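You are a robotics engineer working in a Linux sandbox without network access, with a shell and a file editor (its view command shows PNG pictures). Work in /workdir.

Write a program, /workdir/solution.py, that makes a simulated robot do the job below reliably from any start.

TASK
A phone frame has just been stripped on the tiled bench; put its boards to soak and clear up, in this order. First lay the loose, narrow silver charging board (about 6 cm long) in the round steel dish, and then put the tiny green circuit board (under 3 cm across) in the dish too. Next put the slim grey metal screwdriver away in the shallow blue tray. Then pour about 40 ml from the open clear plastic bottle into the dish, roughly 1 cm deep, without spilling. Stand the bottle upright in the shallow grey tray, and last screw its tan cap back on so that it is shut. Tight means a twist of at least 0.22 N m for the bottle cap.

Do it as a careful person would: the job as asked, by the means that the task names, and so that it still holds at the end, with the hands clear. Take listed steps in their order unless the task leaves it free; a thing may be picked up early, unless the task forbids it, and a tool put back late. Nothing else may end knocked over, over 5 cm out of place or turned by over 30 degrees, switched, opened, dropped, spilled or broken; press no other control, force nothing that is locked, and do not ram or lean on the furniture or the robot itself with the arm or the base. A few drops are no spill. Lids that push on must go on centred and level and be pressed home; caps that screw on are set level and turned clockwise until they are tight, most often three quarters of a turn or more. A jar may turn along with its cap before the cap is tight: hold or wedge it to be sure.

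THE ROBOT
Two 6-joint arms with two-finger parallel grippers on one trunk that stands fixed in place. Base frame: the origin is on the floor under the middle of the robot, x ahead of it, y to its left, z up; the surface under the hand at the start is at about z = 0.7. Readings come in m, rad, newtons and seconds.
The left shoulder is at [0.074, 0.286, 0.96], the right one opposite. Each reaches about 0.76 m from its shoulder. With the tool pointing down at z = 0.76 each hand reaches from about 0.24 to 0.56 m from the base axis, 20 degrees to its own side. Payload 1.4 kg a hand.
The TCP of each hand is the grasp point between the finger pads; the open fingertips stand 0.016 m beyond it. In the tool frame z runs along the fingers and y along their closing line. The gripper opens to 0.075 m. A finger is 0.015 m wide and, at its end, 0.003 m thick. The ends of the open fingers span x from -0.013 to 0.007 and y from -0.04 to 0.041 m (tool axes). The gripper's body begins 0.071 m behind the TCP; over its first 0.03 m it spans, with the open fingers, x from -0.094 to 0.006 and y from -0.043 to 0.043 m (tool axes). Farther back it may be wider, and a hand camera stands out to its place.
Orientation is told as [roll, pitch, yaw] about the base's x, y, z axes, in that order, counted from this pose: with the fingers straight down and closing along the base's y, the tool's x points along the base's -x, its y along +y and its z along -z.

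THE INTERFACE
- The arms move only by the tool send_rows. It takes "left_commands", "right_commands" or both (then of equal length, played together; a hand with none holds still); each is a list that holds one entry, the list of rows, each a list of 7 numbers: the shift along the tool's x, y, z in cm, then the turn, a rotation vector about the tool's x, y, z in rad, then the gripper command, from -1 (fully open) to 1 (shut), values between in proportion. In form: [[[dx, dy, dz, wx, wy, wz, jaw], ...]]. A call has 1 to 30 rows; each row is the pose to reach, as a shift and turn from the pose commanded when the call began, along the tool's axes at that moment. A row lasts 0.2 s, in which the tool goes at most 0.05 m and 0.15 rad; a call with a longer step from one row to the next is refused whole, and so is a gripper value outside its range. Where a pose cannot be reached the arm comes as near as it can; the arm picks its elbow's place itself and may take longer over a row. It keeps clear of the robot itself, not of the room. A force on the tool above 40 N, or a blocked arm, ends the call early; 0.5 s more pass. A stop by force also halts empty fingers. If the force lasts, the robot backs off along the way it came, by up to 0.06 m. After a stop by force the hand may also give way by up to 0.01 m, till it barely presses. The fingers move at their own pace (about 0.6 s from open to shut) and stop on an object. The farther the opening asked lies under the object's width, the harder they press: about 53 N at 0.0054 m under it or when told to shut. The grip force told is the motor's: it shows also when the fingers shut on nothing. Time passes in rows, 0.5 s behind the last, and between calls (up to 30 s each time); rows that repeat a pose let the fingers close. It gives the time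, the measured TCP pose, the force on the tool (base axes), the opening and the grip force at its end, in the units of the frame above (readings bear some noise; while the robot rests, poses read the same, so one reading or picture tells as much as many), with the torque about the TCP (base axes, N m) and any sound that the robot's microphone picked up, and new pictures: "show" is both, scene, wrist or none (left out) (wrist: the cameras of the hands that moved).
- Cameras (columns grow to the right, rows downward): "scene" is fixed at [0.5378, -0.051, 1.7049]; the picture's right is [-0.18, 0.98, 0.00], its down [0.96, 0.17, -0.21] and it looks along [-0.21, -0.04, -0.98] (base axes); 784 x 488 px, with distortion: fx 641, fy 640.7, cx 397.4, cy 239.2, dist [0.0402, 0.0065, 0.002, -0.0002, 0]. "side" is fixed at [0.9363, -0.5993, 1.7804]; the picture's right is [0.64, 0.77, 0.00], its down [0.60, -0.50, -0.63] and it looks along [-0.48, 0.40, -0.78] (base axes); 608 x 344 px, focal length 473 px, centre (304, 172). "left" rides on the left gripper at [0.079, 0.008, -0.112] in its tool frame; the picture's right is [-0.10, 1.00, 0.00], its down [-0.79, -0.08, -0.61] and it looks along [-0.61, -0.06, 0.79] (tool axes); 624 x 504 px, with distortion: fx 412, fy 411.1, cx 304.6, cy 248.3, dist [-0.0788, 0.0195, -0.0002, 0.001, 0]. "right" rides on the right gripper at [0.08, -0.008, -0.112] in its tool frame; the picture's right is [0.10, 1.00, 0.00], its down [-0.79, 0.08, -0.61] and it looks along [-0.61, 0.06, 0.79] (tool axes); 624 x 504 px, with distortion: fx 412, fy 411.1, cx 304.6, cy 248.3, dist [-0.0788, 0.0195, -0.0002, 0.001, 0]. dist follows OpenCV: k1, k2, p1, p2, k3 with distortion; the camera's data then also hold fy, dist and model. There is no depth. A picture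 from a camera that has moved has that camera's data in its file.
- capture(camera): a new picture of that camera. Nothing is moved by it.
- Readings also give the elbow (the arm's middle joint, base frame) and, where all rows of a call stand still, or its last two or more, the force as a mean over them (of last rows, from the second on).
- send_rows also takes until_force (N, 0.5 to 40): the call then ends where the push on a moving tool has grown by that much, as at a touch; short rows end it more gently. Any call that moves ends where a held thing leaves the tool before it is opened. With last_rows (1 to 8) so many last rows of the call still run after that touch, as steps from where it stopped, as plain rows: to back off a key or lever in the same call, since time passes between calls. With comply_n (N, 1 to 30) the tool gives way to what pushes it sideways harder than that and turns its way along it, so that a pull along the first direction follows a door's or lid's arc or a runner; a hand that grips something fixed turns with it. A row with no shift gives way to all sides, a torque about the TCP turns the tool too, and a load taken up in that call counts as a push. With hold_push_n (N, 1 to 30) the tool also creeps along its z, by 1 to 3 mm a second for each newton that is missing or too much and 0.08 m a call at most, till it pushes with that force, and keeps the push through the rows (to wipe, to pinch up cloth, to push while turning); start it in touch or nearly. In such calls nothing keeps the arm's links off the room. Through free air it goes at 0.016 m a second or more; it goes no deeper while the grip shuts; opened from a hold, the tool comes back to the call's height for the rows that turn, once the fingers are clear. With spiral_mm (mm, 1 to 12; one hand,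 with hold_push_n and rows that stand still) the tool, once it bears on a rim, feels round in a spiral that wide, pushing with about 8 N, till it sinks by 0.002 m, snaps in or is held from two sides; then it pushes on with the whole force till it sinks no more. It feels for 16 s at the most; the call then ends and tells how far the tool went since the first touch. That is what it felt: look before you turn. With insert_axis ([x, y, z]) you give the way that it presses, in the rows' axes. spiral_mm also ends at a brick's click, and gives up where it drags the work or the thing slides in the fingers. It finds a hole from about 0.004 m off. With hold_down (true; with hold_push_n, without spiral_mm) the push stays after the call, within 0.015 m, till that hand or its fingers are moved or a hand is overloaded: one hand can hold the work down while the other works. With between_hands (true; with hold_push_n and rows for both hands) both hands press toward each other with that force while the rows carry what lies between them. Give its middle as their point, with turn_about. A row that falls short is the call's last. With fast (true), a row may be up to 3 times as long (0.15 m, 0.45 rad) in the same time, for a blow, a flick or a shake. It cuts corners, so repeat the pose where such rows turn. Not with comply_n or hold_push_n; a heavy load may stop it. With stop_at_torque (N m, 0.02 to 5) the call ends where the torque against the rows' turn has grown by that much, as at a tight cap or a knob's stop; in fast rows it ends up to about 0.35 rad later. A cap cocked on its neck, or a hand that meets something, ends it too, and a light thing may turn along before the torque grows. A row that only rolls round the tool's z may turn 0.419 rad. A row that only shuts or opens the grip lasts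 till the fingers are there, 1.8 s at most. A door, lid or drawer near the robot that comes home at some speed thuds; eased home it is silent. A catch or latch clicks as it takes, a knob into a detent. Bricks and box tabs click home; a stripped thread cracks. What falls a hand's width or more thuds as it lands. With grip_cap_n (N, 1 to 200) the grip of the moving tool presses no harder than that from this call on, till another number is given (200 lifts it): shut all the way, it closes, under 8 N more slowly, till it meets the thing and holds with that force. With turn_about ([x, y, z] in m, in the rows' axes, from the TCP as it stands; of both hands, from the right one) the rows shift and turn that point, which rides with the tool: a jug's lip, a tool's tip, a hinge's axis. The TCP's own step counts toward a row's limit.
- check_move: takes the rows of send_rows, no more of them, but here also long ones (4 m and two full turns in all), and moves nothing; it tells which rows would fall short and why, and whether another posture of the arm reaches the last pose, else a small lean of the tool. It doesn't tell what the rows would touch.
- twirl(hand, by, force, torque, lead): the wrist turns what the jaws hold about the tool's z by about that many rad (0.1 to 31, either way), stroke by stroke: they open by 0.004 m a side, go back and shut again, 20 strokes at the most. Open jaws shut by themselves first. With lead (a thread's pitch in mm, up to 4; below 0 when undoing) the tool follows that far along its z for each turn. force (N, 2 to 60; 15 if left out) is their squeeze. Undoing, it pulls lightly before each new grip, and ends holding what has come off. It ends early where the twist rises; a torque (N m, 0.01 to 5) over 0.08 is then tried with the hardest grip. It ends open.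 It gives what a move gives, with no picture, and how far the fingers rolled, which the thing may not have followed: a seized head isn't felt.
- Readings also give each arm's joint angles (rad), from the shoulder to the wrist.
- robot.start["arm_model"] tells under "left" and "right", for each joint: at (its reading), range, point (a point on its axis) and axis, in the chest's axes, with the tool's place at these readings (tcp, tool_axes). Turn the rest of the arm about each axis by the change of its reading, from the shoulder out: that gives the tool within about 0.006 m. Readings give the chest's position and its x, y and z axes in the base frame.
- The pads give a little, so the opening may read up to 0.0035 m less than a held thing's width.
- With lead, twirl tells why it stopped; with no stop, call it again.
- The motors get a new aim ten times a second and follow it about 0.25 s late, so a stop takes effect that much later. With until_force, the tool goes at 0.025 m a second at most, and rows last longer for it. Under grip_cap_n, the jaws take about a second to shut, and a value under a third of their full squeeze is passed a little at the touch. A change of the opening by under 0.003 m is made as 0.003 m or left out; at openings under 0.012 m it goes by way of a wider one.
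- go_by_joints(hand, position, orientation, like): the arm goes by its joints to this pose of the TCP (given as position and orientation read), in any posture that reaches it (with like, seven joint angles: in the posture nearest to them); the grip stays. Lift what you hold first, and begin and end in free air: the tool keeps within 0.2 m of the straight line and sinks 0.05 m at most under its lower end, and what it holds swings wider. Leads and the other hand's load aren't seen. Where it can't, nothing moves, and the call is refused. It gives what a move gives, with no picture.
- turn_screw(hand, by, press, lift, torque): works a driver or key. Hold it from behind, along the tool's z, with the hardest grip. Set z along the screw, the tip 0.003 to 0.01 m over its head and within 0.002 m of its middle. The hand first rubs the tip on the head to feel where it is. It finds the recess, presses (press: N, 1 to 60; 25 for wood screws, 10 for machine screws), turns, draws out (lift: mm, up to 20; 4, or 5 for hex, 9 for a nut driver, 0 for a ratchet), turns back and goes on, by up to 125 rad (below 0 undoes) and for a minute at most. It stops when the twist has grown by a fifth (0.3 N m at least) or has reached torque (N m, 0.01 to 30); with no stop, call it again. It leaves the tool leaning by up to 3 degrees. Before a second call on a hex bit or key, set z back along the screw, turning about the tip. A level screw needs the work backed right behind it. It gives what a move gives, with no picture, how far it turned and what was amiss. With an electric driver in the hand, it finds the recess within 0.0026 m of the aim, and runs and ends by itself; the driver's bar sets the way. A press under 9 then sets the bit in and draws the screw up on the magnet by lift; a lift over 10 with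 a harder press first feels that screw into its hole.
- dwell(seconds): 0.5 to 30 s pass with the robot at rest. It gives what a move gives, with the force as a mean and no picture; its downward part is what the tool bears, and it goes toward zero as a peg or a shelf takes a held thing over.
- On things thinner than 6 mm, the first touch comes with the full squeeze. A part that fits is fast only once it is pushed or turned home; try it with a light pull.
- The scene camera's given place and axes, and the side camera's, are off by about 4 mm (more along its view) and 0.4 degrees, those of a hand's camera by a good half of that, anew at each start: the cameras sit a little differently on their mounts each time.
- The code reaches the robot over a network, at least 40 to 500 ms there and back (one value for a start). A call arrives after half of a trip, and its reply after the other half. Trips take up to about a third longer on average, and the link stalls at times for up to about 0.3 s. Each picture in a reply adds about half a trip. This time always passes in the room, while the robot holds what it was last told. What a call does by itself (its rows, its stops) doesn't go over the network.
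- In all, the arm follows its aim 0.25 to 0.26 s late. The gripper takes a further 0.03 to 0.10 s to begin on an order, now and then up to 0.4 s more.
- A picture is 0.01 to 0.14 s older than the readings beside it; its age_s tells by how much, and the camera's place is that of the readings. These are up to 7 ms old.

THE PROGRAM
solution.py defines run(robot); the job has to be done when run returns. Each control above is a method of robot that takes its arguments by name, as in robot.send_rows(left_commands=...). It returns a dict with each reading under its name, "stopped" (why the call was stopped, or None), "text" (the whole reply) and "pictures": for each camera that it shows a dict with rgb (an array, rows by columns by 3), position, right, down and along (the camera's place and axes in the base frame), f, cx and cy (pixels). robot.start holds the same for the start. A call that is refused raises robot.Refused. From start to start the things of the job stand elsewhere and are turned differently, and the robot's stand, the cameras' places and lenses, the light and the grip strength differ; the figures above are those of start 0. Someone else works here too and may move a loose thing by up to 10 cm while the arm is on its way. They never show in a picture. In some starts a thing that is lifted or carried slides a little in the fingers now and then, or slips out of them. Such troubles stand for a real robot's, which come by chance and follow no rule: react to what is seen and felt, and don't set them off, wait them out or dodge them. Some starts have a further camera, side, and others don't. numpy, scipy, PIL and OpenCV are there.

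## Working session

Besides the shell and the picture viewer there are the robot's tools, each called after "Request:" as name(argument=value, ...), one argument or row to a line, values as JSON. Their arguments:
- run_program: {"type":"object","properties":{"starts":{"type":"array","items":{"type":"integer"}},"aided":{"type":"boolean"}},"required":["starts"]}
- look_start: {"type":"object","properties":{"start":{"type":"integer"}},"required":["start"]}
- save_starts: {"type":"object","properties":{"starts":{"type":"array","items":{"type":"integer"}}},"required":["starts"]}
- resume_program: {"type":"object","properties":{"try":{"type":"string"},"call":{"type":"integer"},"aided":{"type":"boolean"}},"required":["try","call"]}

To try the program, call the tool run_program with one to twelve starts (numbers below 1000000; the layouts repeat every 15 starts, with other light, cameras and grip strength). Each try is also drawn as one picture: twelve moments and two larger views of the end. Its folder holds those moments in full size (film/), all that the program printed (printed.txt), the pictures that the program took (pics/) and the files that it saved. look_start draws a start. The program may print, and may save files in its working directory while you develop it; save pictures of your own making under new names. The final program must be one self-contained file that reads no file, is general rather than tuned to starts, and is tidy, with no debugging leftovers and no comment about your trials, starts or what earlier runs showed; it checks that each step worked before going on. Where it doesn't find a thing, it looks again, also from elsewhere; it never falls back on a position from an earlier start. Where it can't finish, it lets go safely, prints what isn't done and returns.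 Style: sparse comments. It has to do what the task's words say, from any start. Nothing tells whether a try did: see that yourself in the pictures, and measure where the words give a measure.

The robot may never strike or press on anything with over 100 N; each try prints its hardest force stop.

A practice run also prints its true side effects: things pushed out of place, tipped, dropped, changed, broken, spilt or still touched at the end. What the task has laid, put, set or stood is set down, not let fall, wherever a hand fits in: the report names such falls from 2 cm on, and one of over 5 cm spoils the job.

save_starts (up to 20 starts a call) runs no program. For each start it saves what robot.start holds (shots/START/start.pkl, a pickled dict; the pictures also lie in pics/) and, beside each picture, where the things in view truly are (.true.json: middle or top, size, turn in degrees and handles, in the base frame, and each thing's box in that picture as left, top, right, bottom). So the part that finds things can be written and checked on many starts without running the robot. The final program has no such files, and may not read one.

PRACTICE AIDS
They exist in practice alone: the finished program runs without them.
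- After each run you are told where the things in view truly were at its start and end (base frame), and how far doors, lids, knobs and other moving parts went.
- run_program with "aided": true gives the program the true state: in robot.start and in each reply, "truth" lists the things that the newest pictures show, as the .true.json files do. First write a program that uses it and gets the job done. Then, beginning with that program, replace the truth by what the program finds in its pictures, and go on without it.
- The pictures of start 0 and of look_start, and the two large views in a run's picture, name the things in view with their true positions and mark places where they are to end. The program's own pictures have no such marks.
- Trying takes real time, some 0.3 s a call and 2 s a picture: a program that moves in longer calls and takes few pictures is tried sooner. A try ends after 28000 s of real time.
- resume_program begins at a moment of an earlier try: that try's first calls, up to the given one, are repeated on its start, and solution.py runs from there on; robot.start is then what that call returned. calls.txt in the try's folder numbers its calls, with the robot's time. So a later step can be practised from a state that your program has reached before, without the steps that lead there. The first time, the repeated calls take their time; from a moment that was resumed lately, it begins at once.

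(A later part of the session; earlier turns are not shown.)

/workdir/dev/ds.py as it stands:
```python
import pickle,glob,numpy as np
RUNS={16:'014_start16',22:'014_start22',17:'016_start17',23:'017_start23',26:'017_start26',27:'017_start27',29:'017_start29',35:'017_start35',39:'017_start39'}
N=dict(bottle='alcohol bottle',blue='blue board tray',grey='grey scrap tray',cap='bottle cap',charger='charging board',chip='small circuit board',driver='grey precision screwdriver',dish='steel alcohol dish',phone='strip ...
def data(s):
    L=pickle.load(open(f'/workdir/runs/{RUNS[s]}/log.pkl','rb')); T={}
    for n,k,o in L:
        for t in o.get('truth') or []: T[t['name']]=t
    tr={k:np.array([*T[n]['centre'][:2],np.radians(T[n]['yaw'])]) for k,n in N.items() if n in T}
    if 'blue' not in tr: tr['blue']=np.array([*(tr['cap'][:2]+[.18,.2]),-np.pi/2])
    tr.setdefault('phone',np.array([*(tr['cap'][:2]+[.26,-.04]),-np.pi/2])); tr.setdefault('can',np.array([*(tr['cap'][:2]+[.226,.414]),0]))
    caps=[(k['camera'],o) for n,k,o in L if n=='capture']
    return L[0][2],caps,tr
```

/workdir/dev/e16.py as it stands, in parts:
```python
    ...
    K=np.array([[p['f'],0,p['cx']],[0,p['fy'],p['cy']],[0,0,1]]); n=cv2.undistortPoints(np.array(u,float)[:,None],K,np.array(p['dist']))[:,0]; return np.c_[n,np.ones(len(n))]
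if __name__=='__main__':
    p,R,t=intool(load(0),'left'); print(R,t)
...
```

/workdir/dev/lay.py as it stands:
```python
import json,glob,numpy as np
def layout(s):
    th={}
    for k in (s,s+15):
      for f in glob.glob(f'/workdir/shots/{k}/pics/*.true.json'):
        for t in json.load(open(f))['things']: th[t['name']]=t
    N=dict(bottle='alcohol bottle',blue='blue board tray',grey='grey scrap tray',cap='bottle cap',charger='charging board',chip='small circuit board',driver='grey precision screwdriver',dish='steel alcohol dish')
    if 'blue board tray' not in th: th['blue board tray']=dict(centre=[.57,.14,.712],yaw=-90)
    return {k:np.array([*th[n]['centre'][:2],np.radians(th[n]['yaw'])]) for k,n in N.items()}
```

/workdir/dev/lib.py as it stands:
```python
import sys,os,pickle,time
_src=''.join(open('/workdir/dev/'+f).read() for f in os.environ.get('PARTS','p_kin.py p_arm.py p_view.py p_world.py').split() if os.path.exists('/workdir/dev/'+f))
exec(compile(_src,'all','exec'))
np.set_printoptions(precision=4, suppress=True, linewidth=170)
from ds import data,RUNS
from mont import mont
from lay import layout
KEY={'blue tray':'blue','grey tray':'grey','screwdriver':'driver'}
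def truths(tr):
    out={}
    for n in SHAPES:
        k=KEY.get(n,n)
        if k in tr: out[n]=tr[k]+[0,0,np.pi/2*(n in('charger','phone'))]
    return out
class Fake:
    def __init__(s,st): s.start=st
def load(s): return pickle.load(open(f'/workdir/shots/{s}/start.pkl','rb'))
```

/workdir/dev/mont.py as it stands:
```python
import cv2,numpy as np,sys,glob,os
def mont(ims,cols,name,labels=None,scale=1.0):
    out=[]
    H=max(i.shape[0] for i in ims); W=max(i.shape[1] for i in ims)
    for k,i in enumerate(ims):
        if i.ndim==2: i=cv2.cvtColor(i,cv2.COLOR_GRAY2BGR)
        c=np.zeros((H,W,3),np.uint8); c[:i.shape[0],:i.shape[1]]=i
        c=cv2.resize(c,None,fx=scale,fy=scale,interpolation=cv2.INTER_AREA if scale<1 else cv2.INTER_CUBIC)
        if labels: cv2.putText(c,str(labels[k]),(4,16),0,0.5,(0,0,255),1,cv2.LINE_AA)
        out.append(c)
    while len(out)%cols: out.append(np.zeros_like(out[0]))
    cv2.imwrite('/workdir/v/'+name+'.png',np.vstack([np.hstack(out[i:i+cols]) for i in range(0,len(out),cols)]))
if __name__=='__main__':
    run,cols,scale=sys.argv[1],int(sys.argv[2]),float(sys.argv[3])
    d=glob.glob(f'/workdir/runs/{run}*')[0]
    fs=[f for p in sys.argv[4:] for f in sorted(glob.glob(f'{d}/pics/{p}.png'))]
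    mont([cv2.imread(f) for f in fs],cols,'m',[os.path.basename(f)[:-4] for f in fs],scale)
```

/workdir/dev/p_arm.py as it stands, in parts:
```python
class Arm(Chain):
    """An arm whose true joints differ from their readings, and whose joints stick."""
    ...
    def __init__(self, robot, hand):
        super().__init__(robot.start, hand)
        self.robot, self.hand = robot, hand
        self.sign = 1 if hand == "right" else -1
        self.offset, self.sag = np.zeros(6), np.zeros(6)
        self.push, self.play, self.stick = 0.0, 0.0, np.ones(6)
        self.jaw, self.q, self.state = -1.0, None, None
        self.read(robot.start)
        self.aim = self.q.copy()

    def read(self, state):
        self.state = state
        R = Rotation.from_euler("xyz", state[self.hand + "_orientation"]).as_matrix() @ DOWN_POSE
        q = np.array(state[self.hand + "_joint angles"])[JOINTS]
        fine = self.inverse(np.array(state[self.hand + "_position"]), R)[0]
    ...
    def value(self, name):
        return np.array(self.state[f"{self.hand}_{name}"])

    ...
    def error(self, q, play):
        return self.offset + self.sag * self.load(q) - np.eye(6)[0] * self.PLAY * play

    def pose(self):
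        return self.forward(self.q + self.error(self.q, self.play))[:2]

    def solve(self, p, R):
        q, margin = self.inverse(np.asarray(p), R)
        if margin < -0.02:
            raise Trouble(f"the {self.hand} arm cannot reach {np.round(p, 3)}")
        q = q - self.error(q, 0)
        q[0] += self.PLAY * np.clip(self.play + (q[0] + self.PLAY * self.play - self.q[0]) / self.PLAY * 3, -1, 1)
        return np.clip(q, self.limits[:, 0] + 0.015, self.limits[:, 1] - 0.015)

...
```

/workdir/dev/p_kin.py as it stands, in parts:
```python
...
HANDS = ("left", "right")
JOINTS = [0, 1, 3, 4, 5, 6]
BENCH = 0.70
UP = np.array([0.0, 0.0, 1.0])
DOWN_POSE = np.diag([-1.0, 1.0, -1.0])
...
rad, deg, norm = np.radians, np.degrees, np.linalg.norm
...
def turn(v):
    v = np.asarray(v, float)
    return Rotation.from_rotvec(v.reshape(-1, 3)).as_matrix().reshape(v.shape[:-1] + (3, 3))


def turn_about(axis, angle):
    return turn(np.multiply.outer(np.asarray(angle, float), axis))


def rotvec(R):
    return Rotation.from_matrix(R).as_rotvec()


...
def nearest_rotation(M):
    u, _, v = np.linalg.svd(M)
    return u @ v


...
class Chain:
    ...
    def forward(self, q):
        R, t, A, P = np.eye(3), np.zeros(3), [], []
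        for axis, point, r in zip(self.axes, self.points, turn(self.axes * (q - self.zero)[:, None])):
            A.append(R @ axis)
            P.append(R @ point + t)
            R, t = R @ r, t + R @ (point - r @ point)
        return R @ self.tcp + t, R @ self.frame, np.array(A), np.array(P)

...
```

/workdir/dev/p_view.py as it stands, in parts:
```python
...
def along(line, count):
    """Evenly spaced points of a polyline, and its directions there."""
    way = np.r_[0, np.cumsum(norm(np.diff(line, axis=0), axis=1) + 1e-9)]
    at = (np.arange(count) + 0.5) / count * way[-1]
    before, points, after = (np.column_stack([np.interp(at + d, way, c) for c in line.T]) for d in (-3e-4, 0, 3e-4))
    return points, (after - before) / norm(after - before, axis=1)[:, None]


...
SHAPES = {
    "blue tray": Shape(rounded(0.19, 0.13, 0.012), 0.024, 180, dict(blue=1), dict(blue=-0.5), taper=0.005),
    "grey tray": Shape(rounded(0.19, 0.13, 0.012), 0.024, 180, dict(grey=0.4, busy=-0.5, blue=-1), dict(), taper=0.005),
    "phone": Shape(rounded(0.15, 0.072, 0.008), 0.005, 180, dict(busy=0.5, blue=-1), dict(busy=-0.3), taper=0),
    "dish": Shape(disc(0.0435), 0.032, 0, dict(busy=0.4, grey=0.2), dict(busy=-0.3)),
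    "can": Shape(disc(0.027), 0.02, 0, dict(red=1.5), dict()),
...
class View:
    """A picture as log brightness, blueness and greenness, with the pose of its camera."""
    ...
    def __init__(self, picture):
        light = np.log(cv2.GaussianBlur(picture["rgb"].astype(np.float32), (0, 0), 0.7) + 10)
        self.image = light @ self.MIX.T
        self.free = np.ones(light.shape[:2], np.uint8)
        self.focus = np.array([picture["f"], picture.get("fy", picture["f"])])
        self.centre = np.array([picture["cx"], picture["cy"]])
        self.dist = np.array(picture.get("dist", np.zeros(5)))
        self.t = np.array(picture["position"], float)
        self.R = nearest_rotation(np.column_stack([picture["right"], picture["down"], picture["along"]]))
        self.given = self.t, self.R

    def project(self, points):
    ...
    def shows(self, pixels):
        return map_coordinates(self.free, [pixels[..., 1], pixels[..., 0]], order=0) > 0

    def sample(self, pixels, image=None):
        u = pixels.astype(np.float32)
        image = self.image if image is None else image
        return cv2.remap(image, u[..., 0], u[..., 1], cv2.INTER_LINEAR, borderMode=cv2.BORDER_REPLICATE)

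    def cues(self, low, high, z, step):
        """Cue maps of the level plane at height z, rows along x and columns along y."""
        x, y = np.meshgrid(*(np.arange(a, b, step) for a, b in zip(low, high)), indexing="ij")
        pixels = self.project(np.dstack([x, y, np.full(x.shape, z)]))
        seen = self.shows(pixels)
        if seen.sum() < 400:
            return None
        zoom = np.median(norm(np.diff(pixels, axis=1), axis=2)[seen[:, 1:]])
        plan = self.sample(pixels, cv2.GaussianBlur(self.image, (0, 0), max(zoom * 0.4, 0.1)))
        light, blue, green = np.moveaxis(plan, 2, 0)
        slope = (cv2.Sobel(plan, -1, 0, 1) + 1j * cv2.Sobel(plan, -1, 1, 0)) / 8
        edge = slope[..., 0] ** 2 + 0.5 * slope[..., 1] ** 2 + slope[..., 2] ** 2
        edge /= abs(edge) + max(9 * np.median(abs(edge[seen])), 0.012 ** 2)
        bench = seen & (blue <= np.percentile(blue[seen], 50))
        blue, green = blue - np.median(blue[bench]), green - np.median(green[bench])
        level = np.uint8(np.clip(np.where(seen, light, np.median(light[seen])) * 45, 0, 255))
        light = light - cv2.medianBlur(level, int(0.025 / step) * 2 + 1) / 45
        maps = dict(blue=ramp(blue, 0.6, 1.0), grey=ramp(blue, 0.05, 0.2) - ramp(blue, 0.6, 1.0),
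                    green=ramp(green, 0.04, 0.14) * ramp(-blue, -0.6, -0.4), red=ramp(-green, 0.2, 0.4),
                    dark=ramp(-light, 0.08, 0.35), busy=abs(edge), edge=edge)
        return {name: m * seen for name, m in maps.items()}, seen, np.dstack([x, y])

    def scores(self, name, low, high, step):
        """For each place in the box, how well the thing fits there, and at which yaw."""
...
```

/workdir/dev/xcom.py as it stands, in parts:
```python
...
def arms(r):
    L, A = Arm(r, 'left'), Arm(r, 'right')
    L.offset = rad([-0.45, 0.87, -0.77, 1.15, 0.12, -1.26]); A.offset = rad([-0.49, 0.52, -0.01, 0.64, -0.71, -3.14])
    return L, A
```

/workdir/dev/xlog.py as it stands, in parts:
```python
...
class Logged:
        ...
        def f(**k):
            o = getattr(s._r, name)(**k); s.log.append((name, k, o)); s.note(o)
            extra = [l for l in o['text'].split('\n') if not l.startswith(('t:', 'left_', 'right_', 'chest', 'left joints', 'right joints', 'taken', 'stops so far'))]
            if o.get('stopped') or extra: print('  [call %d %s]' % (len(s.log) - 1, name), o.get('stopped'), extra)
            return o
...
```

```bash
cd /workdir/dev; cat > t2.py <<'E'
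from lib import *
for s in (16,23,35):
    st,caps,tr=data(s)
    for h in HANDS:
        a=Arm(Fake(st),h); E=[]
        for k,o in caps:
            if k!=h: continue
            v=View(o['pictures'][h]); S=o['state']; q=np.array(S[h+'_joint angles'])[JOINTS]; p,R=a.forward(q)[:2]
            p2=np.array(S[h+'_position']); R2=Rotation.from_euler('xyz',S[h+'_orientation']).as_matrix()@DOWN_POSE
            if not E: M0=R.T@v.R
            E.append(np.r_[R.T@(v.t-p)*1e3,deg(rotvec(R.T@v.R@M0.T)),R2.T@(v.t-p2)*1e3,deg(rotvec(R2.T@v.R@M0.T)),(p2-p)*1e3])
        E=np.array(E); print(s,h,'cam-fk',E[:,:3].mean(0).round(1),E[:,:6].std(0).round(2),'cam-read',E[:,6:9].mean(0).round(1),E[:,6:12].std(0).round(2),'read-fk',E[:,12:].mean(0).round(2),E[:,12:].std(0).round(2))
print(o['pictures'][h]['position'],o['pictures'][h]['right'],S[h+'_position'],S[h+'_orientation'],S[h+'_joint angles']); print(st['arm_model']['left'])
E
python3 t2.py
```

```text
16 left cam-fk [  79.2    7.6 -113. ] [0.27 0.22 0.22 0.06 0.03 0.05] cam-read [  79.1    7.5 -112.6] [0.19 0.28 0.2  0.08 0.04 0.04] read-fk [-0.18  0.2   0.41] [0.2  0.15 0.23]
16 right cam-fk [  78.7   -7.8 -111.6] [0.48 0.33 0.28 0.06 0.09 0.06] cam-read [  78.9   -8.1 -111.3] [0.39 0.25 0.19 0.05 0.08 0.06] read-fk [-0.11  0.3   0.34] [0.3  0.21 0.21]
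23 left cam-fk [  79.2    7.6 -112.6] [0.32 0.23 0.29 0.03 0.06 0.04] cam-read [  79.3    7.4 -112.5] [0.33 0.22 0.19 0.05 0.04 0.04] read-fk [0.21 0.23 0.13] [0.27 0.24 0.23]
23 right cam-fk [  79.4   -8.1 -112. ] [0.23 0.28 0.25 0.03 0.05 0.03] cam-read [  79.6   -8.1 -112.1] [0.27 0.19 0.16 0.05 0.05 0.03] read-fk [ 0.17  0.23 -0.01] [0.2  0.19 0.17]
35 left cam-fk [  79.4    8.  -112.4] [0.3  0.34 0.21 0.02 0.05 0.04] cam-read [  79.5    7.9 -112.5] [0.15 0.26 0.2  0.05 0.03 0.04] read-fk [ 0.14  0.01 -0.01] [0.34 0.25 0.31]
35 right cam-fk [  79.4   -7.6 -112. ] [0.3  0.21 0.32 0.05 0.05 0.06] cam-read [  79.6   -7.6 -112.1] [0.28 0.19 0.22 0.05 0.05 0.04] read-fk [0.15 0.05 0.09] [0.36 0.2  0.32]Traceback (most recent call last):
  File "/workdir/dev/t2.py", line 13, in <module>
    print(o['pictures'][h]['position'],o['pictures'][h]['right'],S[h+'_position'],S[h+'_orientation'],S[h+'_joint angles']); print(st['arm_model']['left'])
          ~~~~~~~~~~~~~^^^
KeyError: 'right'
```

```bash
cd /workdir/dev; python3 - <<'E'
s=open('p_view.py').read()
s=s.replace('''    def cues(self, low''','''    def cover(self, mask, points, margin, value=0):
        hull = cv2.convexHull(np.int32(np.round(self.project(points))))
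        cv2.fillConvexPoly(mask, hull, value)
        cv2.polylines(mask, [hull], True, 0, 2 * margin + 1)

    def slopes(self, points, shift):
        return (self.project(points + shift * 1e-4) - self.project(points)) / 1e-4

    def match(self, points, tangents, reach, polarity=None):
        """Which of the points have an edge within reach pixels, that edge's pixel, and its normal."""
        pixels, way = self.project(points), self.slopes(points, tangents)
        way /= norm(way, axis=1)[:, None] + 1e-9
        normals, steps = way[:, ::-1] * [1, -1], np.arange(-reach - 0.75, reach + 0.8, 0.25)
        lines = pixels[:, None] + steps[:, None] * normals[:, None]
        profile = sum(self.sample(lines + side * way[:, None]) for side in (-1.5, 0, 1.5)) / 3
        change = profile[:, 6:] - profile[:, :-6]
        strength = norm(change, axis=2) if polarity is None else change @ polarity
        peak = np.pad((strength[:, 1:-1] >= strength[:, 2:]) & (strength[:, 1:-1] >= strength[:, :-2]), [(0, 0), (1, 1)])
        strength = strength * peak
        best = (strength * np.exp(-0.5 * (steps[3:-3] / reach) ** 2)).argmax(1)
        rows = np.arange(len(points))
        good = (strength[rows, best] > 0.03) & self.shows(pixels) & self.shows(lines[rows, best + 3])
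        return good, lines[rows, best + 3][good], normals[good]

    def misfit(self, points, pixels, normals):
        """Distances to matched edges in pixels, and their change for a shift of the points."""
        gain = np.stack([(self.slopes(points, axis) * normals).sum(1) for axis in np.eye(3)], 1)
        return ((self.project(points) - pixels) * normals).sum(1), gain

    def cues(self, low''')
s=s.replace('''        self.given = self.t, self.R
''','''        self.given, self.arm, self.matches = (self.t, self.R), None, []
        self.noise, self.spread = np.zeros(6), np.repeat([0.005, rad(0.45)], 3)
        cv2.rectangle(self.free, (0, 0), self.free.shape[::-1], 0, 7)
        self.place()

    def place(self):
        self.t, self.R = self.given[0] + self.noise[:3], turn(self.noise[3:]) @ self.given[1]
''')
s+='''

FINGER_EDGE = np.array([[-35, 0, -25], [-4.5, 0, 15], [6.5, 0, 15], [6.5, 3, 15], [6.5, 5, -15], [6.5, 20, -45]]) / 1000
FINGER_BULK = np.array([[-60, 0, -58], [-4.5, 0, 15], [6.5, 3, 15], [6.5, 28, -50], [8, 28, -58], [8, 0, -58]]) / 1000


def finger(points, side, width):
    return (points + [0, width / 2, 0]) * [1, side, 1]


class HandView(View):
    """A picture from a hand's camera, placed by the arm's calibration."""

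    def __init__(self, picture, arm):
        self.q, self.play, self.width = arm.q, arm.play, float(arm.value("grip_width"))
        super().__init__(picture)
        self.arm, self.spread = arm, np.repeat([0.0004, rad(0.06)], 3)
        self.place()
        for side in (-1, 1):
            self.cover(self.free, self.tcp + finger(FINGER_BULK, side, self.width) @ self.axes.T, 6)
        self.free[int(0.73 * len(self.free)):] = 0

    def place(self):
        if self.arm:
            p, R, A, P = self.arm.forward(self.q + self.arm.error(self.q, self.play))
            self.tcp, self.axes = p + self.noise[:3], turn(self.noise[3:]) @ R
            holder = self.axes @ turn(self.arm.twist)
            self.t, self.R = self.tcp + holder @ self.arm.eye, holder @ self.arm.lens
            joints = np.vstack([np.cross(A, self.t - P).T, A.T])
            twist = np.vstack([np.cross(R.T, self.t - p).T, R])
            self.moves = np.hstack([joints, joints * self.arm.load(self.q), twist])
'''
open('p_view.py','w').write(s)
s=open('p_arm.py').read()
s=s.replace('''        self.offset, self.sag = np.zeros(6), np.zeros(6)
''','''        self.faults = np.zeros(15)
        self.offset, self.sag, self.twist = np.split(self.faults, [6, 12])
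''')
s=s.replace('''        self.aim = self.q.copy()

    def read''','''        self.aim = self.q.copy()
        (p, R), picture = self.forward(self.q)[:2], robot.start["pictures"][hand]
        self.eye = R.T @ (picture["position"] - p)
        self.lens = nearest_rotation(R.T @ np.column_stack([picture["right"], picture["down"], picture["along"]]))

    def read''')
open('p_arm.py','w').write(s)
E
cat >> lib.py <<'E'
def handview(a,o):
    a.q,a.play,a.state=o['q'],o['play'],o['state']
    return HandView(o['pictures'][a.hand],a)
E
cat > t3.py <<'E'
# fit finger outline
from lib import *
from scipy.optimize import least_squares
V=[]
for s in RUNS:
    st,caps,tr=data(s)
    for h in HANDS:
        a=Arm(Fake(st),h); vs=[handview(a,o) for k,o in caps if k==h]
        v=vs[0]; v.free0=v.free.copy(); v.raw=o=None; v.image=np.mean([x.image for x in vs],0); v.free[:]=1; v.t=np.array([.0794,-a.sign*.0078,-.1124]); v.R=a.lens; v.t0=v.t.copy(); V.append(v)
par=FINGER_EDGE.copy()
def pts(E,side):
    P=[];T=[]
    for i,n in enumerate([12,6,2,10,8]):
        e=finger(E[i:i+2],side,.075); f=(np.arange(n)+1)/(n+1); P.append(e[0]+f[:,None]*(e[1]-e[0])); T.append(np.tile((e[1]-e[0])/norm(e[1]-e[0])*side,(n,1)))
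    return np.vstack(P),np.vstack(T)
def both(E): return [np.vstack(x) for x in zip(pts(E,-1),pts(E,1))]
def mk(x):
    E=FINGER_EDGE.copy(); E[0,0]+=x[0]; E[1,0]+=x[1]; E[2:4,2]+=x[2]; E[1,2]+=x[2]; E[3,1]+=x[3]; E[4,1]+=x[4]; E[5,1]+=x[5]; E[4,2]+=x[6]; E[:3,1]+=x[7]; return E
x=np.zeros(8); D=np.zeros((len(V),3))
for reach in (16,12,8,5,3,3):
    P,T=both(mk(x)); M=[]
    for v,d in zip(V,D): v.t=v.t0+d; M.append(v.match(P,T,reach,np.array([1.,0,0])))
    def res(z):
        P=both(mk(z[:8]))[0]; d=z[8:].reshape(-1,3); r=[]
        for v,dd,(g,u,n) in zip(V,d,M): v.t=v.t0+dd; r.append(((v.project(P[g])-u)*n).sum(1))
        return np.r_[np.concatenate(r),z[:8]/.004,d.ravel()/.0025]
    r=least_squares(res,np.r_[x,D.ravel()],loss='soft_l1',f_scale=1,x_scale=.001,max_nfev=10); x=r.x[:8]; D=r.x[8:].reshape(-1,3)
    print(reach,np.mean([m[0].mean() for m in M]),np.median(abs(r.fun)),x*1000)
print(mk(x)*1000); print(D.mean(0)*1000,D.std(0)*1000); print((D*1000).round(1).tolist())
ims=[]
for v in V[:8]:
    im=cv2.cvtColor(np.uint8(np.clip(np.exp(v.image[...,0])*1.5,0,255)),cv2.COLOR_GRAY2BGR); im[v.free0==0,0]=120; im=cv2.resize(im,None,fx=2,fy=2)
    for u in v.project(both(mk(x))[0]): cv2.circle(im,tuple(np.int32(np.round(u*2+.5))),1,(0,0,255),-1)
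    ims.append(im[320:800])
mont(ims[:4],1,'m',scale=.8)
E
python3 t3.py
```

```text
16 0.9904970760233918 0.35120402767866377 [ 2.1817 -1.2014 -2.3215 -1.101   1.7773  0.0995  1.679  -0.4519]
12 1.0 0.26469379487478806 [ 2.5315 -1.3902 -2.4669 -1.0426  1.6687 -0.1004  1.3674 -0.5212]
8 1.0 0.25241322150796275 [ 2.4924 -1.4177 -2.4394 -1.0331  1.6562 -0.0903  1.3984 -0.5185]
5 1.0 0.2548191316773616 [ 2.4984 -1.3788 -2.4536 -1.04    1.6612 -0.0873  1.4018 -0.5206]
3 1.0 0.2533205583129242 [ 2.497  -1.3999 -2.4543 -1.0327  1.6543 -0.0928  1.4243 -0.5217]
3 1.0 0.256249638597394 [ 2.4947 -1.3833 -2.4553 -1.0305  1.6505 -0.0889  1.4203 -0.5192]
[[-32.5053  -0.5192 -25.    ]
 [ -5.8833  -0.5192  12.5447]
 [  6.5     -0.5192  12.5447]
 [  6.5      1.9695  12.5447]
 [  6.5      6.6505 -13.5797]
 [  6.5     19.9111 -45.    ]]
[ 0.0406 -0.5519  0.0429] [2.6219 1.017  2.9412]
[[2.6, -0.0, -3.0], [4.6, -1.4, -6.0], [2.2, -0.3, -0.8], [0.2, -0.2, -0.7], [4.6, -1.8, -0.8], [-1.2, 0.4, 0.9], [-1.3, -2.6, 1.3], [1.2, 0.6, -1.4], [-1.1, 1.0, 0.4], [3.4, 0.5, 1.4], [-3.9, 0.5, 4.1], [-3.4, -1.6, 2.7], [-2.5, -1.3, 0.2], [-0.6, -0.3, 0.0], [-0.6, 0.3, -0.6], [-0.2, -2.0, 1.4], [1.1, -0.4, -5.3], [-4.2, -1.3, 6.9]]
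```

View /workdir/v/m.png

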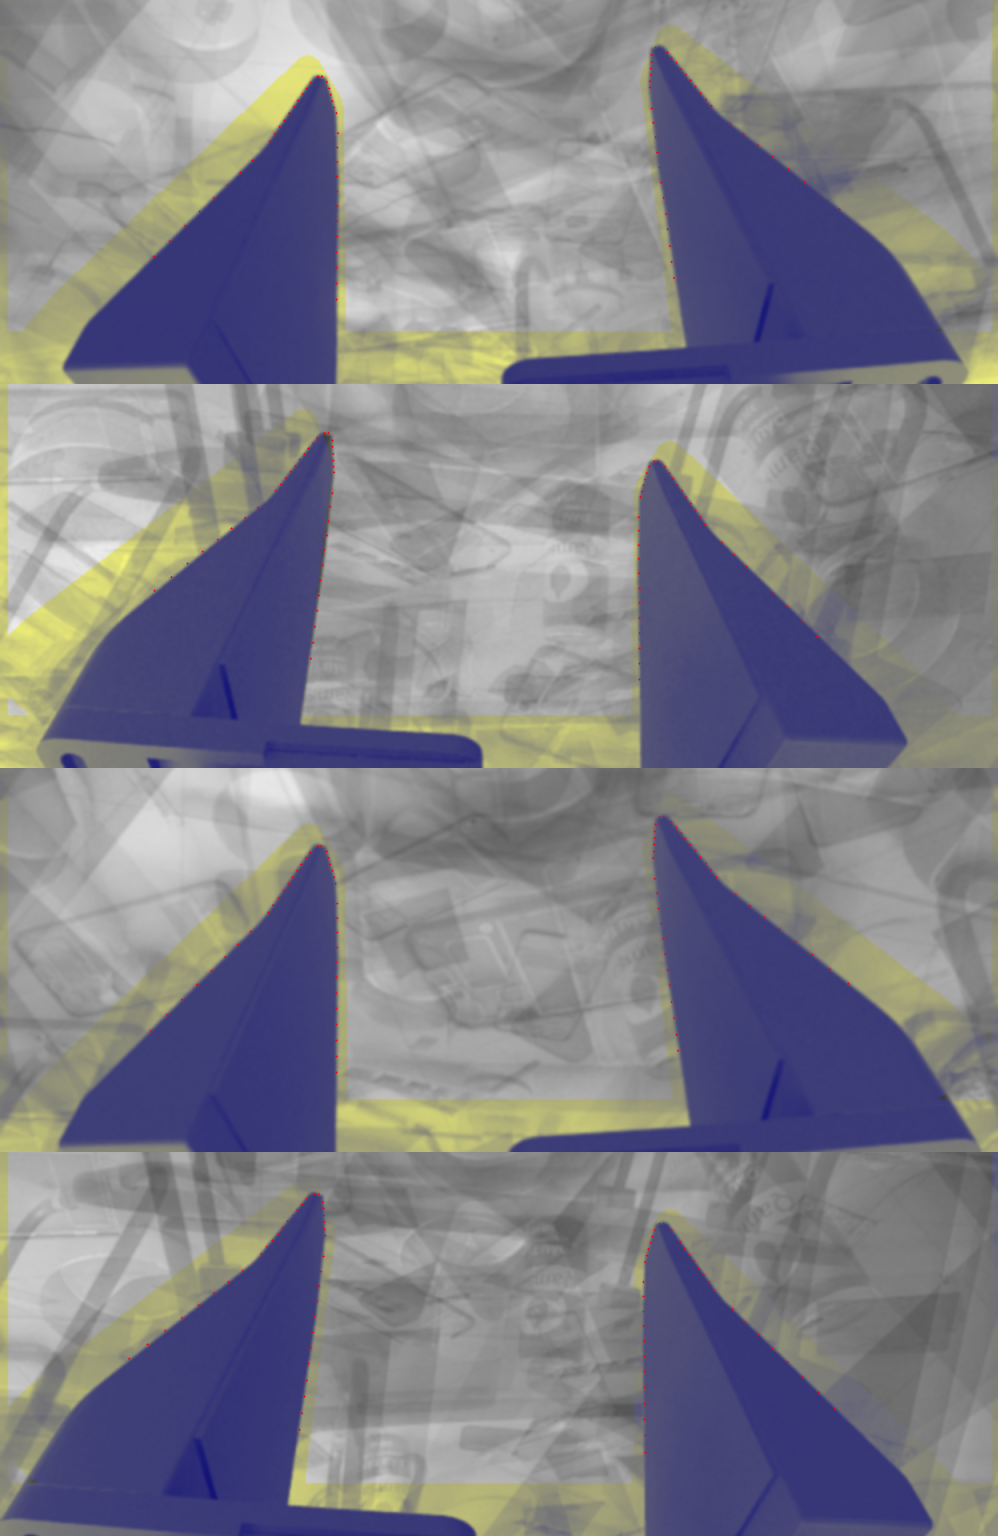

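```bash
cd /workdir/dev; python3 - <<'E'
s=open('p_view.py').read()
s=s.replace("FINGER_EDGE = np.array([[-35, 0, -25], [-4.5, 0, 15], [6.5, 0, 15], [6.5, 3, 15], [6.5, 5, -15], [6.5, 20, -45]]) / 1000",
"FINGER_EDGE = np.array([[-32.5, -0.5, -25], [-5.9, -0.5, 12.5], [6.5, -0.5, 12.5], [6.5, 2, 12.5], [6.5, 6.6, -13.6], [6.5, 19.9, -45]]) / 1000")
s=s.replace("FINGER_BULK = np.array([[-60, 0, -58], [-4.5, 0, 15], [6.5, 3, 15], [6.5, 28, -50], [8, 28, -58], [8, 0, -58]]) / 1000",
"FINGER_BULK = np.vstack([FINGER_EDGE, [[-0.056, 0, -0.058], [0.0065, 0.024, -0.058]]])")
open('p_view.py','w').write(s)
E
cat > p_world.py <<'E'


class Thing:
    def __init__(self, name, pose):
        self.name, self.shape, self.pose = name, SHAPES[name], np.array(pose, float)

    @property
    def foot(self):
        return np.r_[self.pose[:2], BENCH]

    def carry(self, points):
        return points @ turn_about(UP, self.pose[2]).T + self.foot

    def edge(self, eye):
        """The outline seen from eye, in the thing's own frame, and its tangents in the room."""
        shape, M = self.shape, turn_about(UP, self.pose[2])
        points = shape.points + UP * shape.height
        if shape.taper is not None:
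            wall = shape.normals - UP * shape.taper / shape.height
            faces = (((eye - self.foot) @ M - points) * wall).sum(1) > 0
            points = points - np.outer(faces, UP * shape.height) - faces[:, None] * shape.normals * shape.taper
        return points, shape.tangents @ M.T


def match_things(view, things, reach):
    view.matches = []
    for thing in things:
        points, tangents = thing.edge(view.t)
        good, pixels, normals = view.match(thing.carry(points), tangents, reach)
        if good.sum() >= 12:
            view.matches.append((thing, points[good], pixels, normals))


def agreement(view):
    """How many matched edge points of the view the model explains, and their share."""
    misses = [view.misfit(thing.carry(points), *seen)[0] for thing, points, *seen in view.matches]
    close = abs(np.concatenate(misses + [[9]])) < 1
    return close.sum(), close.mean()


def fit_mount(arm, views):
    """Move the hand's camera till the fingers lie where its pictures show them."""
    view = views[0]
    own, view.image, view.free = (view.image, view.free), np.mean([v.image for v in views], 0), np.ones_like(view.free)
    edges = [along(finger(FINGER_EDGE, side, view.width)[::side], 50) for side in (-1, 1)]
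    points, tangents = (np.vstack(part) @ view.axes.T for part in zip(*edges))
    for reach in (16, 12, 8, 5, 3, 3):
        good, pixels, normals = view.match(view.tcp + points, tangents, reach, np.array([1.0, 0, 0]))
        miss, gain = view.misfit(view.tcp + points[good], pixels, normals)
        weight = 1 / np.hypot(miss, reach / 4)
        arm.eye = arm.eye + np.linalg.lstsq(gain * weight[:, None], miss * weight, rcond=None)[0] @ view.axes
        view.place()
    view.image, view.free = own


def aim_roughly(view, things, span):
    """Turn the view's camera, by up to span, so that the things' outlines fall on edges."""
    edges = [thing.edge(view.t) for thing in things]
    points = np.vstack([thing.carry(edge[0]) for thing, edge in zip(things, edges)])
    way = view.slopes(points, np.vstack([edge[1] for edge in edges])) @ [1, 1j]
    slope = cv2.Sobel(view.image, -1, 1, 0) + 1j * cv2.Sobel(view.image, -1, 0, 1)
    edge = (slope ** 2).sum(2)
    edge = edge / (abs(edge) + max(25 * np.median(abs(edge)), 0.03)) * view.free
    edge = cv2.GaussianBlur(np.float32(np.dstack([edge.real, edge.imag])), (0, 0), 2.5)
    edge[[0, -1]], edge[:, [0, -1]] = 0, 0
    facing, best = -np.conj(way / (abs(way) + 1e-9)) ** 2, (-np.inf, None)
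    tilts = np.array(list(itertools.product(np.arange(-span, span, rad(0.35)), repeat=2)))
    for roll in np.arange(-span, span + 1e-3, rad(1)):
        rolled = view.t + (points - view.t) @ turn(view.R[:, 2] * roll)
        flow = [view.slopes(rolled, np.cross(rolled - view.t, axis)) for axis in view.R.T[:2]]
        found = view.sample(view.project(rolled) + np.tensordot(tilts, flow, 1), edge)
        fit = found[..., 0] @ facing.real - found[..., 1] @ facing.imag
        best = max(best, (fit.max(), tuple(view.R @ [*tilts[fit.argmax()], roll])))
    view.noise[3:] += best[1]
    view.place()


FAULT_SPREAD = np.r_[rad([0.8, 0.8, 0.8, 1.5, 1.5, 2.5]), rad([0.01, 0.1, 0.1, 0.3, 0.3, 0.3]), rad([0.3] * 3)]


def adjust(views, things, arms=(), scale=0.5, rounds=3):
    """Fit the things' poses, the arms' faults and each view's own error to the matched edges."""
    blocks = [(thing, thing.pose, thing.pose.copy(), np.array([0.02, 0.02, 0.3])) for thing in things]
    blocks += [(arm, arm.faults, 0, FAULT_SPREAD) for arm in arms] + [(view, view.noise, 0, view.spread) for view in views]
    ends = np.cumsum([len(block[1]) for block in blocks])
    columns = {id(block[0]): np.arange(end - len(block[1]), end) for block, end in zip(blocks, ends)}
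    for _ in range(rounds):
        pull = np.concatenate([spread ** -2.0 for *_, spread in blocks])
        for view in views:
            pull[columns[id(view)]] /= 1 + np.mean((view.noise / view.spread) ** 2) / 4
        H, g = np.diag(pull), pull * np.concatenate([value - mean for _, value, mean, _ in blocks])
        for view in views:
            for thing, points, pixels, normals in view.matches:
                points = thing.carry(points)
                miss, gain = view.misfit(points, pixels, normals)
                camera = -np.hstack([gain, np.cross(points - view.t, gain)])
                parts = [(view, camera), (thing, np.c_[gain[:, :2], np.cross(points - thing.foot, gain)[:, 2]])]
                parts += [(view.arm, camera @ view.moves)] if view.arm else []
                at, J = (np.hstack(part) for part in zip(*[(columns[id(owner)], J) for owner, J in parts if id(owner) in columns]))
                weight = 0.25 / (scale ** 2 + miss ** 2)
                H[np.ix_(at, at)] += J.T @ (J * weight[:, None])
                g[at] += J.T @ (weight * miss)
        step = np.linalg.solve(H, -g)
        for owner, value, *_ in blocks:
            value += step[columns[id(owner)]]
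        for view in views:
            view.place()
    return H
E
sed -i 's/self.tcp, self.axes = p + self.noise\[:3\], turn(self.noise\[3:\]) @ R/self.axes = turn(self.noise[3:]) @ R/; s/self.t, self.R = self.tcp + holder @ self.arm.eye, holder @ self.arm.lens/self.t, self.R = p + R @ turn(self.arm.twist) @ self.arm.eye + self.noise[:3], holder @ self.arm.lens\n            self.tcp = self.t - holder @ self.arm.eye/' p_view.py
cat > t4.py <<'E'
from lib import *
import sys
LM=['blue tray','grey tray','phone','dish']
def calib(s,verbose=False,tags=None):
    st,caps,tr=data(s); T=truths(tr); sv=View(caps[0][1]['pictures']['scene']); things=[]
    for n in LM:
        sc,pl=sv.scores(n,T[n][:2]-.04,T[n][:2]+.04,.003); things.append(Thing(n,pl.reshape(-1,3)[sc.argmax()]))
    for reach in (4,3,2):
        match_things(sv,things,reach); sp=sv.spread; sv.spread=sp*1e-3; adjust([sv],things,scale=reach/5); sv.spread=sp
    views=[sv]; arms={h:Arm(Fake(st),h) for h in HANDS}; allv={}
    for h,a in arms.items():
        allv[h]=[(o['tag'],handview(a,o)) for k,o in caps if k==h]
        vs=[v for t,v in allv[h] if t.startswith('cal') and (tags is None or t in tags)]
        fit_mount(a,vs)
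        for i,v in enumerate(vs):
            v.place(); aim_roughly(v,things,rad(6 if i<1 else 3)); n0=deg(v.noise[3:]).round(1); sp=v.spread; v.spread=np.repeat([.015,.06],3)
            for reach in (12,8,5,3): match_things(v,things,reach); adjust([v],[],scale=reach/5)
            ag=agreement(v); v.spread=sp
            if verbose: print(h,i,n0,(v.noise[:3]*1e3).round(1),deg(v.noise[3:]).round(1),ag)
            if ag[0]>40 and ag[1]>.5:
                views.append(v); v.spread=sp*10; adjust(views,things,arms.values(),scale=1); v.spread=sp; adjust(views,things,arms.values())
    for it in range(2):
        for v in views: match_things(v,things,2.5)
        H=adjust(views,things,arms.values())
    for h in arms:
        for t,v in allv[h]: v.place()
    return st,T,arms,things,views,allv,H
if __name__=='__main__':
  for s in map(int,sys.argv[1:]) if sys.argv[1:] else RUNS:
    t0=time.time(); st,T,arms,things,views,allv,H=calib(s,len(sys.argv)>1)
    print(s,len(views),'t',round(time.time()-t0,1),'things',[((t.pose[:2]-T[t.name][:2])*1e3).round(1).tolist() for t in things],'scene',(views[0].noise[:3]*1e3).round(1),deg(views[0].noise[3:]).round(2))
    print('   agree',[round(agreement(v)[1],2).item() for v in views],'noise',np.array([v.noise for v in views[1:]]).std(0)*[1e3,1e3,1e3,57,57,57])
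    for h,a in arms.items(): print('  ',h[0],deg(a.offset).round(2),deg(a.sag).round(2),deg(a.twist).round(2),(a.eye*1e3).round(1))
E
python3 t4.py 16; python3 t4.py
```

```text
left 0 [-0.4 -0.7 -3.7] [-3.8  8.1 -4.8] [-1.7 -1.5 -3.7] (np.int64(120), np.float64(0.718562874251497))
left 1 [-0.4  0.3 -0.1] [-1.6 -3.9 -5.4] [ 0.5 -0.5  0.3] (np.int64(110), np.float64(0.7482993197278912))
left 2 [ 0.2 -0.1  0.1] [-1.3 -0.6 -0.9] [0.2 0.  0.4] (np.int64(273), np.float64(0.9039735099337748))
left 3 [ 0.2  0.5 -0.1] [-1.2  2.6  1.9] [-0.1  0.4 -0.3] (np.int64(216), np.float64(0.8059701492537313))
left 4 [0.3 0.6 0.9] [2.  0.5 1.9] [0.5 0.3 0.1] (np.int64(216), np.float64(0.9230769230769231))
left 5 [ 0.1  0.1 -0.2] [ 0.8  0.5 -4. ] [-0.3 -0.3 -0.4] (np.int64(142), np.float64(0.9102564102564102))
left 6 [-0.2 -0.2 -0.1] [ 1.8 -2.6  7.8] [0.6 0.9 0.3] (np.int64(134), np.float64(0.881578947368421))
right 0 [-2.2 -0.2  1.3] [6.8 2.1 7. ] [-2.7  1.   1.5] (np.int64(107), np.float64(0.722972972972973))
right 1 [-0.2 -0.1 -0.1] [12.6 -4.1  2.3] [-0.   1.2  0.7] (np.int64(142), np.float64(0.8502994011976048))
right 2 [ 0.2  0.4 -0.3] [-4.4  3.7 -3.2] [-0.5 -0.4 -0.1] (np.int64(135), np.float64(0.9310344827586207))
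right 3 [-0.7  1.   0. ] [-0.3 -1.6 -2.4] [-0.5  0.7  0.3] (np.int64(146), np.float64(0.8439306358381503))
right 4 [-0.5  0.   0.2] [-5.  -2.5 -2.5] [-0.  -1.3  0.5] (np.int64(115), np.float64(0.696969696969697))
right 5 [-0.3  0.5  0.4] [ 2.  -5.  -9.5] [ 0.7 -0.3  1. ] (np.int64(141), np.float64(0.8197674418604651))
right 6 [-0.   0.5  0.2] [-1.8 -1.4 -7.3] [ 0.1 -0.6  0.3] (np.int64(161), np.float64(0.8256410256410256))
16 15 t 3.1 things [[2.6, -4.6], [-3.9, -5.9], [-0.0, -9.2], [0.5, -5.3]] scene [ 0.  -4.3 13. ] [-0.14  0.01 -0.67]
   agree [0.87, 0.88, 0.83, 0.91, 0.9, 0.9, 0.88, 0.7, 0.97, 0.72, 0.94, 0.85, 0.81, 0.78, 0.81] noise [0.2659 0.292  0.3242 0.0344 0.0251 0.0568]
   l [ 0.34 -0.3  -0.39 -0.57 -1.18 -3.74] [ 0.    0.03  0.01  0.63  0.25 -0.05] [0.02 0.11 0.13] [  82.     7.8 -115.6]
   r [-0.32  0.58 -1.42  2.14  2.04 -0.73] [ 0.   -0.03  0.11  0.54  0.17 -0.01] [-0.04  0.28 -0.03] [  83.9   -9.2 -118.5]
16 15 t 3.0 things [[2.6, -4.6], [-3.9, -5.9], [-0.0, -9.2], [0.5, -5.3]] scene [ 0.  -4.3 13. ] [-0.14  0.01 -0.67]
   agree [0.87, 0.88, 0.83, 0.91, 0.9, 0.9, 0.88, 0.7, 0.97, 0.72, 0.94, 0.85, 0.81, 0.78, 0.81] noise [0.2659 0.292  0.3242 0.0344 0.0251 0.0568]
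   l [ 0.34 -0.3  -0.39 -0.57 -1.18 -3.74] [ 0.    0.03  0.01  0.63  0.25 -0.05] [0.02 0.11 0.13] [  82.     7.8 -115.6]
   r [-0.32  0.58 -1.42  2.14  2.04 -0.73] [ 0.   -0.03  0.11  0.54  0.17 -0.01] [-0.04  0.28 -0.03] [  83.9   -9.2 -118.5]
22 12 t 2.4 things [[1.0, 7.1], [3.1, 3.0], [4.0, 4.9], [3.6, 5.1]] scene [3.1 1.3 0.6] [0.2  0.18 0.14]
   agree [0.9, 0.84, 0.74, 0.85, 0.85, 0.77, 0.96, 0.67, 0.9, 0.82, 0.83, 0.85] noise [0.4334 0.3291 0.2539 0.0494 0.0296 0.0634]
   l [-0.13 -0.81  0.09 -0.47  1.71 -1.28] [ 0.    0.03  0.05  0.49  0.16 -0.03] [-0.3   0.14  0.22] [  81.5    7.5 -113.2]
   r [ 0.62  0.12 -1.32 -0.5   0.82 -0.66] [0.   0.03 0.04 0.59 0.09 0.02] [ 0.11  0.19 -0.17] [  79.5   -8.  -113. ]
17 15 t 3.1 things [[-16.9, 18.2], [-3.9, 12.8], [-8.1, 19.2], [-10.4, 14.6]] scene [-7.   4.6  2.7] [-0.02  0.16  1.9 ]
   agree [0.92, 0.9, 0.82, 0.8, 0.91, 0.81, 0.96, 0.75, 0.94, 0.88, 0.91, 0.94, 0.95, 0.8, 0.81] noise [0.3886 0.5465 0.4336 0.0626 0.0524 0.0732]
   l [-2.31 -0.    0.21  4.58  0.91 -0.15] [ 0.    0.    0.17  0.86  0.18 -0.02] [0.16 0.31 0.29] [  84.     6.  -113.3]
   r [ 1.27 -0.9  -0.74  0.13 -0.73  3.49] [0.   0.06 0.16 0.85 0.21 0.  ] [ 0.12  0.19 -0.14] [  78.2   -7.4 -111.6]
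23 15 t 3.1 things [[-7.9, 17.5], [0.3, 10.9], [-0.8, 17.1], [-3.0, 14.6]] scene [2.7 3.2 6.2] [0.35 0.72 2.02]
   agree [0.84, 0.86, 0.74, 0.87, 0.89, 0.89, 0.86, 0.61, 0.87, 0.67, 0.86, 0.8, 0.87, 0.82, 0.83] noise [0.3671 0.3864 0.3448 0.0363 0.0458 0.0528]
   l [-1.   -0.49 -0.23  2.22  2.72 -1.44] [ 0.    0.04  0.03  0.52  0.15 -0.02] [-0.27  0.27  0.26] [  78.1    5.2 -111.2]
   r [ 1.31 -0.2  -1.07 -1.34 -0.86  1.22] [0.   0.03 0.1  0.4  0.19 0.03] [-0.02  0.34 -0.23] [  80.6   -7.2 -114. ]
26 14 t 2.8 things [[-10.2, 13.3], [-2.8, 7.7], [-5.2, 12.9], [-6.9, 10.3]] scene [4.9 5.  0.3] [ 0.23 -0.05  0.67]
   agree [0.88, 0.93, 0.85, 0.87, 0.88, 0.93, 0.83, 0.93, 0.85, 0.97, 0.96, 0.9, 0.81, 0.93] noise [0.2669 0.5044 0.3926 0.0459 0.0392 0.0387]
   l [-1.62  0.38 -0.67  3.82 -0.16 -0.44] [ 0.    0.02  0.06  1.1   0.37 -0.  ] [-0.3   0.24  0.04] [  78.4    8.7 -112.5]
   r [ 0.67 -0.13 -1.03  0.78 -1.21 -1.23] [ 0.    0.02  0.15  0.52  0.23 -0.  ] [-0.02  0.3  -0.23] [  82.9   -7.3 -111.3]
27 13 t 2.7 things [[-9.8, 19.1], [1.1, 10.7], [-0.5, 19.4], [-3.2, 14.4]] scene [-3.8  6.7  4.9] [0.62 0.04 2.54]
   agree [0.88, 0.87, 0.77, 0.91, 0.85, 0.89, 0.98, 0.84, 0.8, 0.81, 0.82, 0.87, 0.93] noise [0.288  0.4479 0.3787 0.0554 0.029  0.0627]
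   l [-2.64 -0.1   0.26  3.07  0.35 -1.03] [ 0.    0.    0.06  0.66  0.24 -0.05] [-0.35  0.27  0.19] [  75.5    8.3 -108.5]
   r [ 2.11 -0.13 -1.21 -1.08 -0.11  0.1 ] [0.   0.02 0.08 0.44 0.06 0.02] [0.47 0.6  0.07] [  76.    -9.3 -109.9]
29 15 t 2.9 things [[-3.2, 0.4], [-7.8, -0.7], [-4.0, -2.4], [-4.4, -1.1]] scene [-0.6 -4.5 12.5] [-0.19  0.34 -0.15]
   agree [0.93, 0.83, 0.81, 0.81, 0.8, 0.71, 0.88, 0.78, 0.89, 0.9, 0.87, 0.91, 0.89, 0.91, 0.81] noise [0.3024 0.3506 0.3068 0.0361 0.0321 0.0331]
   l [ 0.72  0.11 -0.67  0.85  1.56 -1.14] [ 0.   -0.01  0.05  0.66  0.34 -0.02] [0.15 0.29 0.24] [  76.8    6.6 -112.1]
   r [-0.48 -0.75 -0.54  1.4  -0.65 -3.56] [0.   0.04 0.12 0.39 0.36 0.03] [ 0.05  0.23 -0.11] [  78.6   -8.  -112.2]
35 15 t 3.1 things [[-8.1, 16.0], [5.9, 8.7], [0.3, 16.9], [-1.3, 11.9]] scene [ 1.5 14.9  2.8] [ 0.77 -0.15  2.02]
   agree [0.85, 0.91, 0.83, 0.9, 0.91, 0.88, 0.81, 0.89, 0.77, 0.92, 0.62, 0.92, 0.86, 0.92, 0.92] noise [0.3257 0.3849 0.4718 0.0649 0.0462 0.0573]
   l [-2.57  0.2  -0.51  2.96 -1.27 -2.76] [ 0.    0.02  0.09  1.11  0.21 -0.03] [-0.38  0.01  0.07] [  79.     8.1 -113.3]
   r [ 1.57  0.01 -1.53 -0.72  0.07 -0.17] [0.   0.02 0.11 0.63 0.25 0.02] [0.13 0.16 0.11] [  79.3   -9.8 -111.3]
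39 15 t 3.2 things [[5.8, 11.3], [11.5, 6.7], [10.9, 10.5], [9.1, 8.3]] scene [ 5.9 12.6  1. ] [0.55 0.06 0.82]
   agree [0.73, 0.9, 0.75, 0.85, 0.91, 0.92, 0.9, 0.84, 0.79, 0.86, 0.71, 0.82, 0.91, 0.9, 0.89] noise [0.358  0.5021 0.3708 0.0382 0.0268 0.0751]
   l [-0.84 -0.16 -0.62 -0.28  1.47 -0.01] [ 0.    0.02  0.06  0.9   0.19 -0.01] [0.08 0.08 0.25] [  80.6    7.4 -118. ]
   r [ 0.48  0.05 -1.86 -1.72 -0.7   1.54] [ 0.    0.02  0.1   0.7   0.24 -0.02] [0.06 0.36 0.03] [  75.2   -9.2 -105.7]
```

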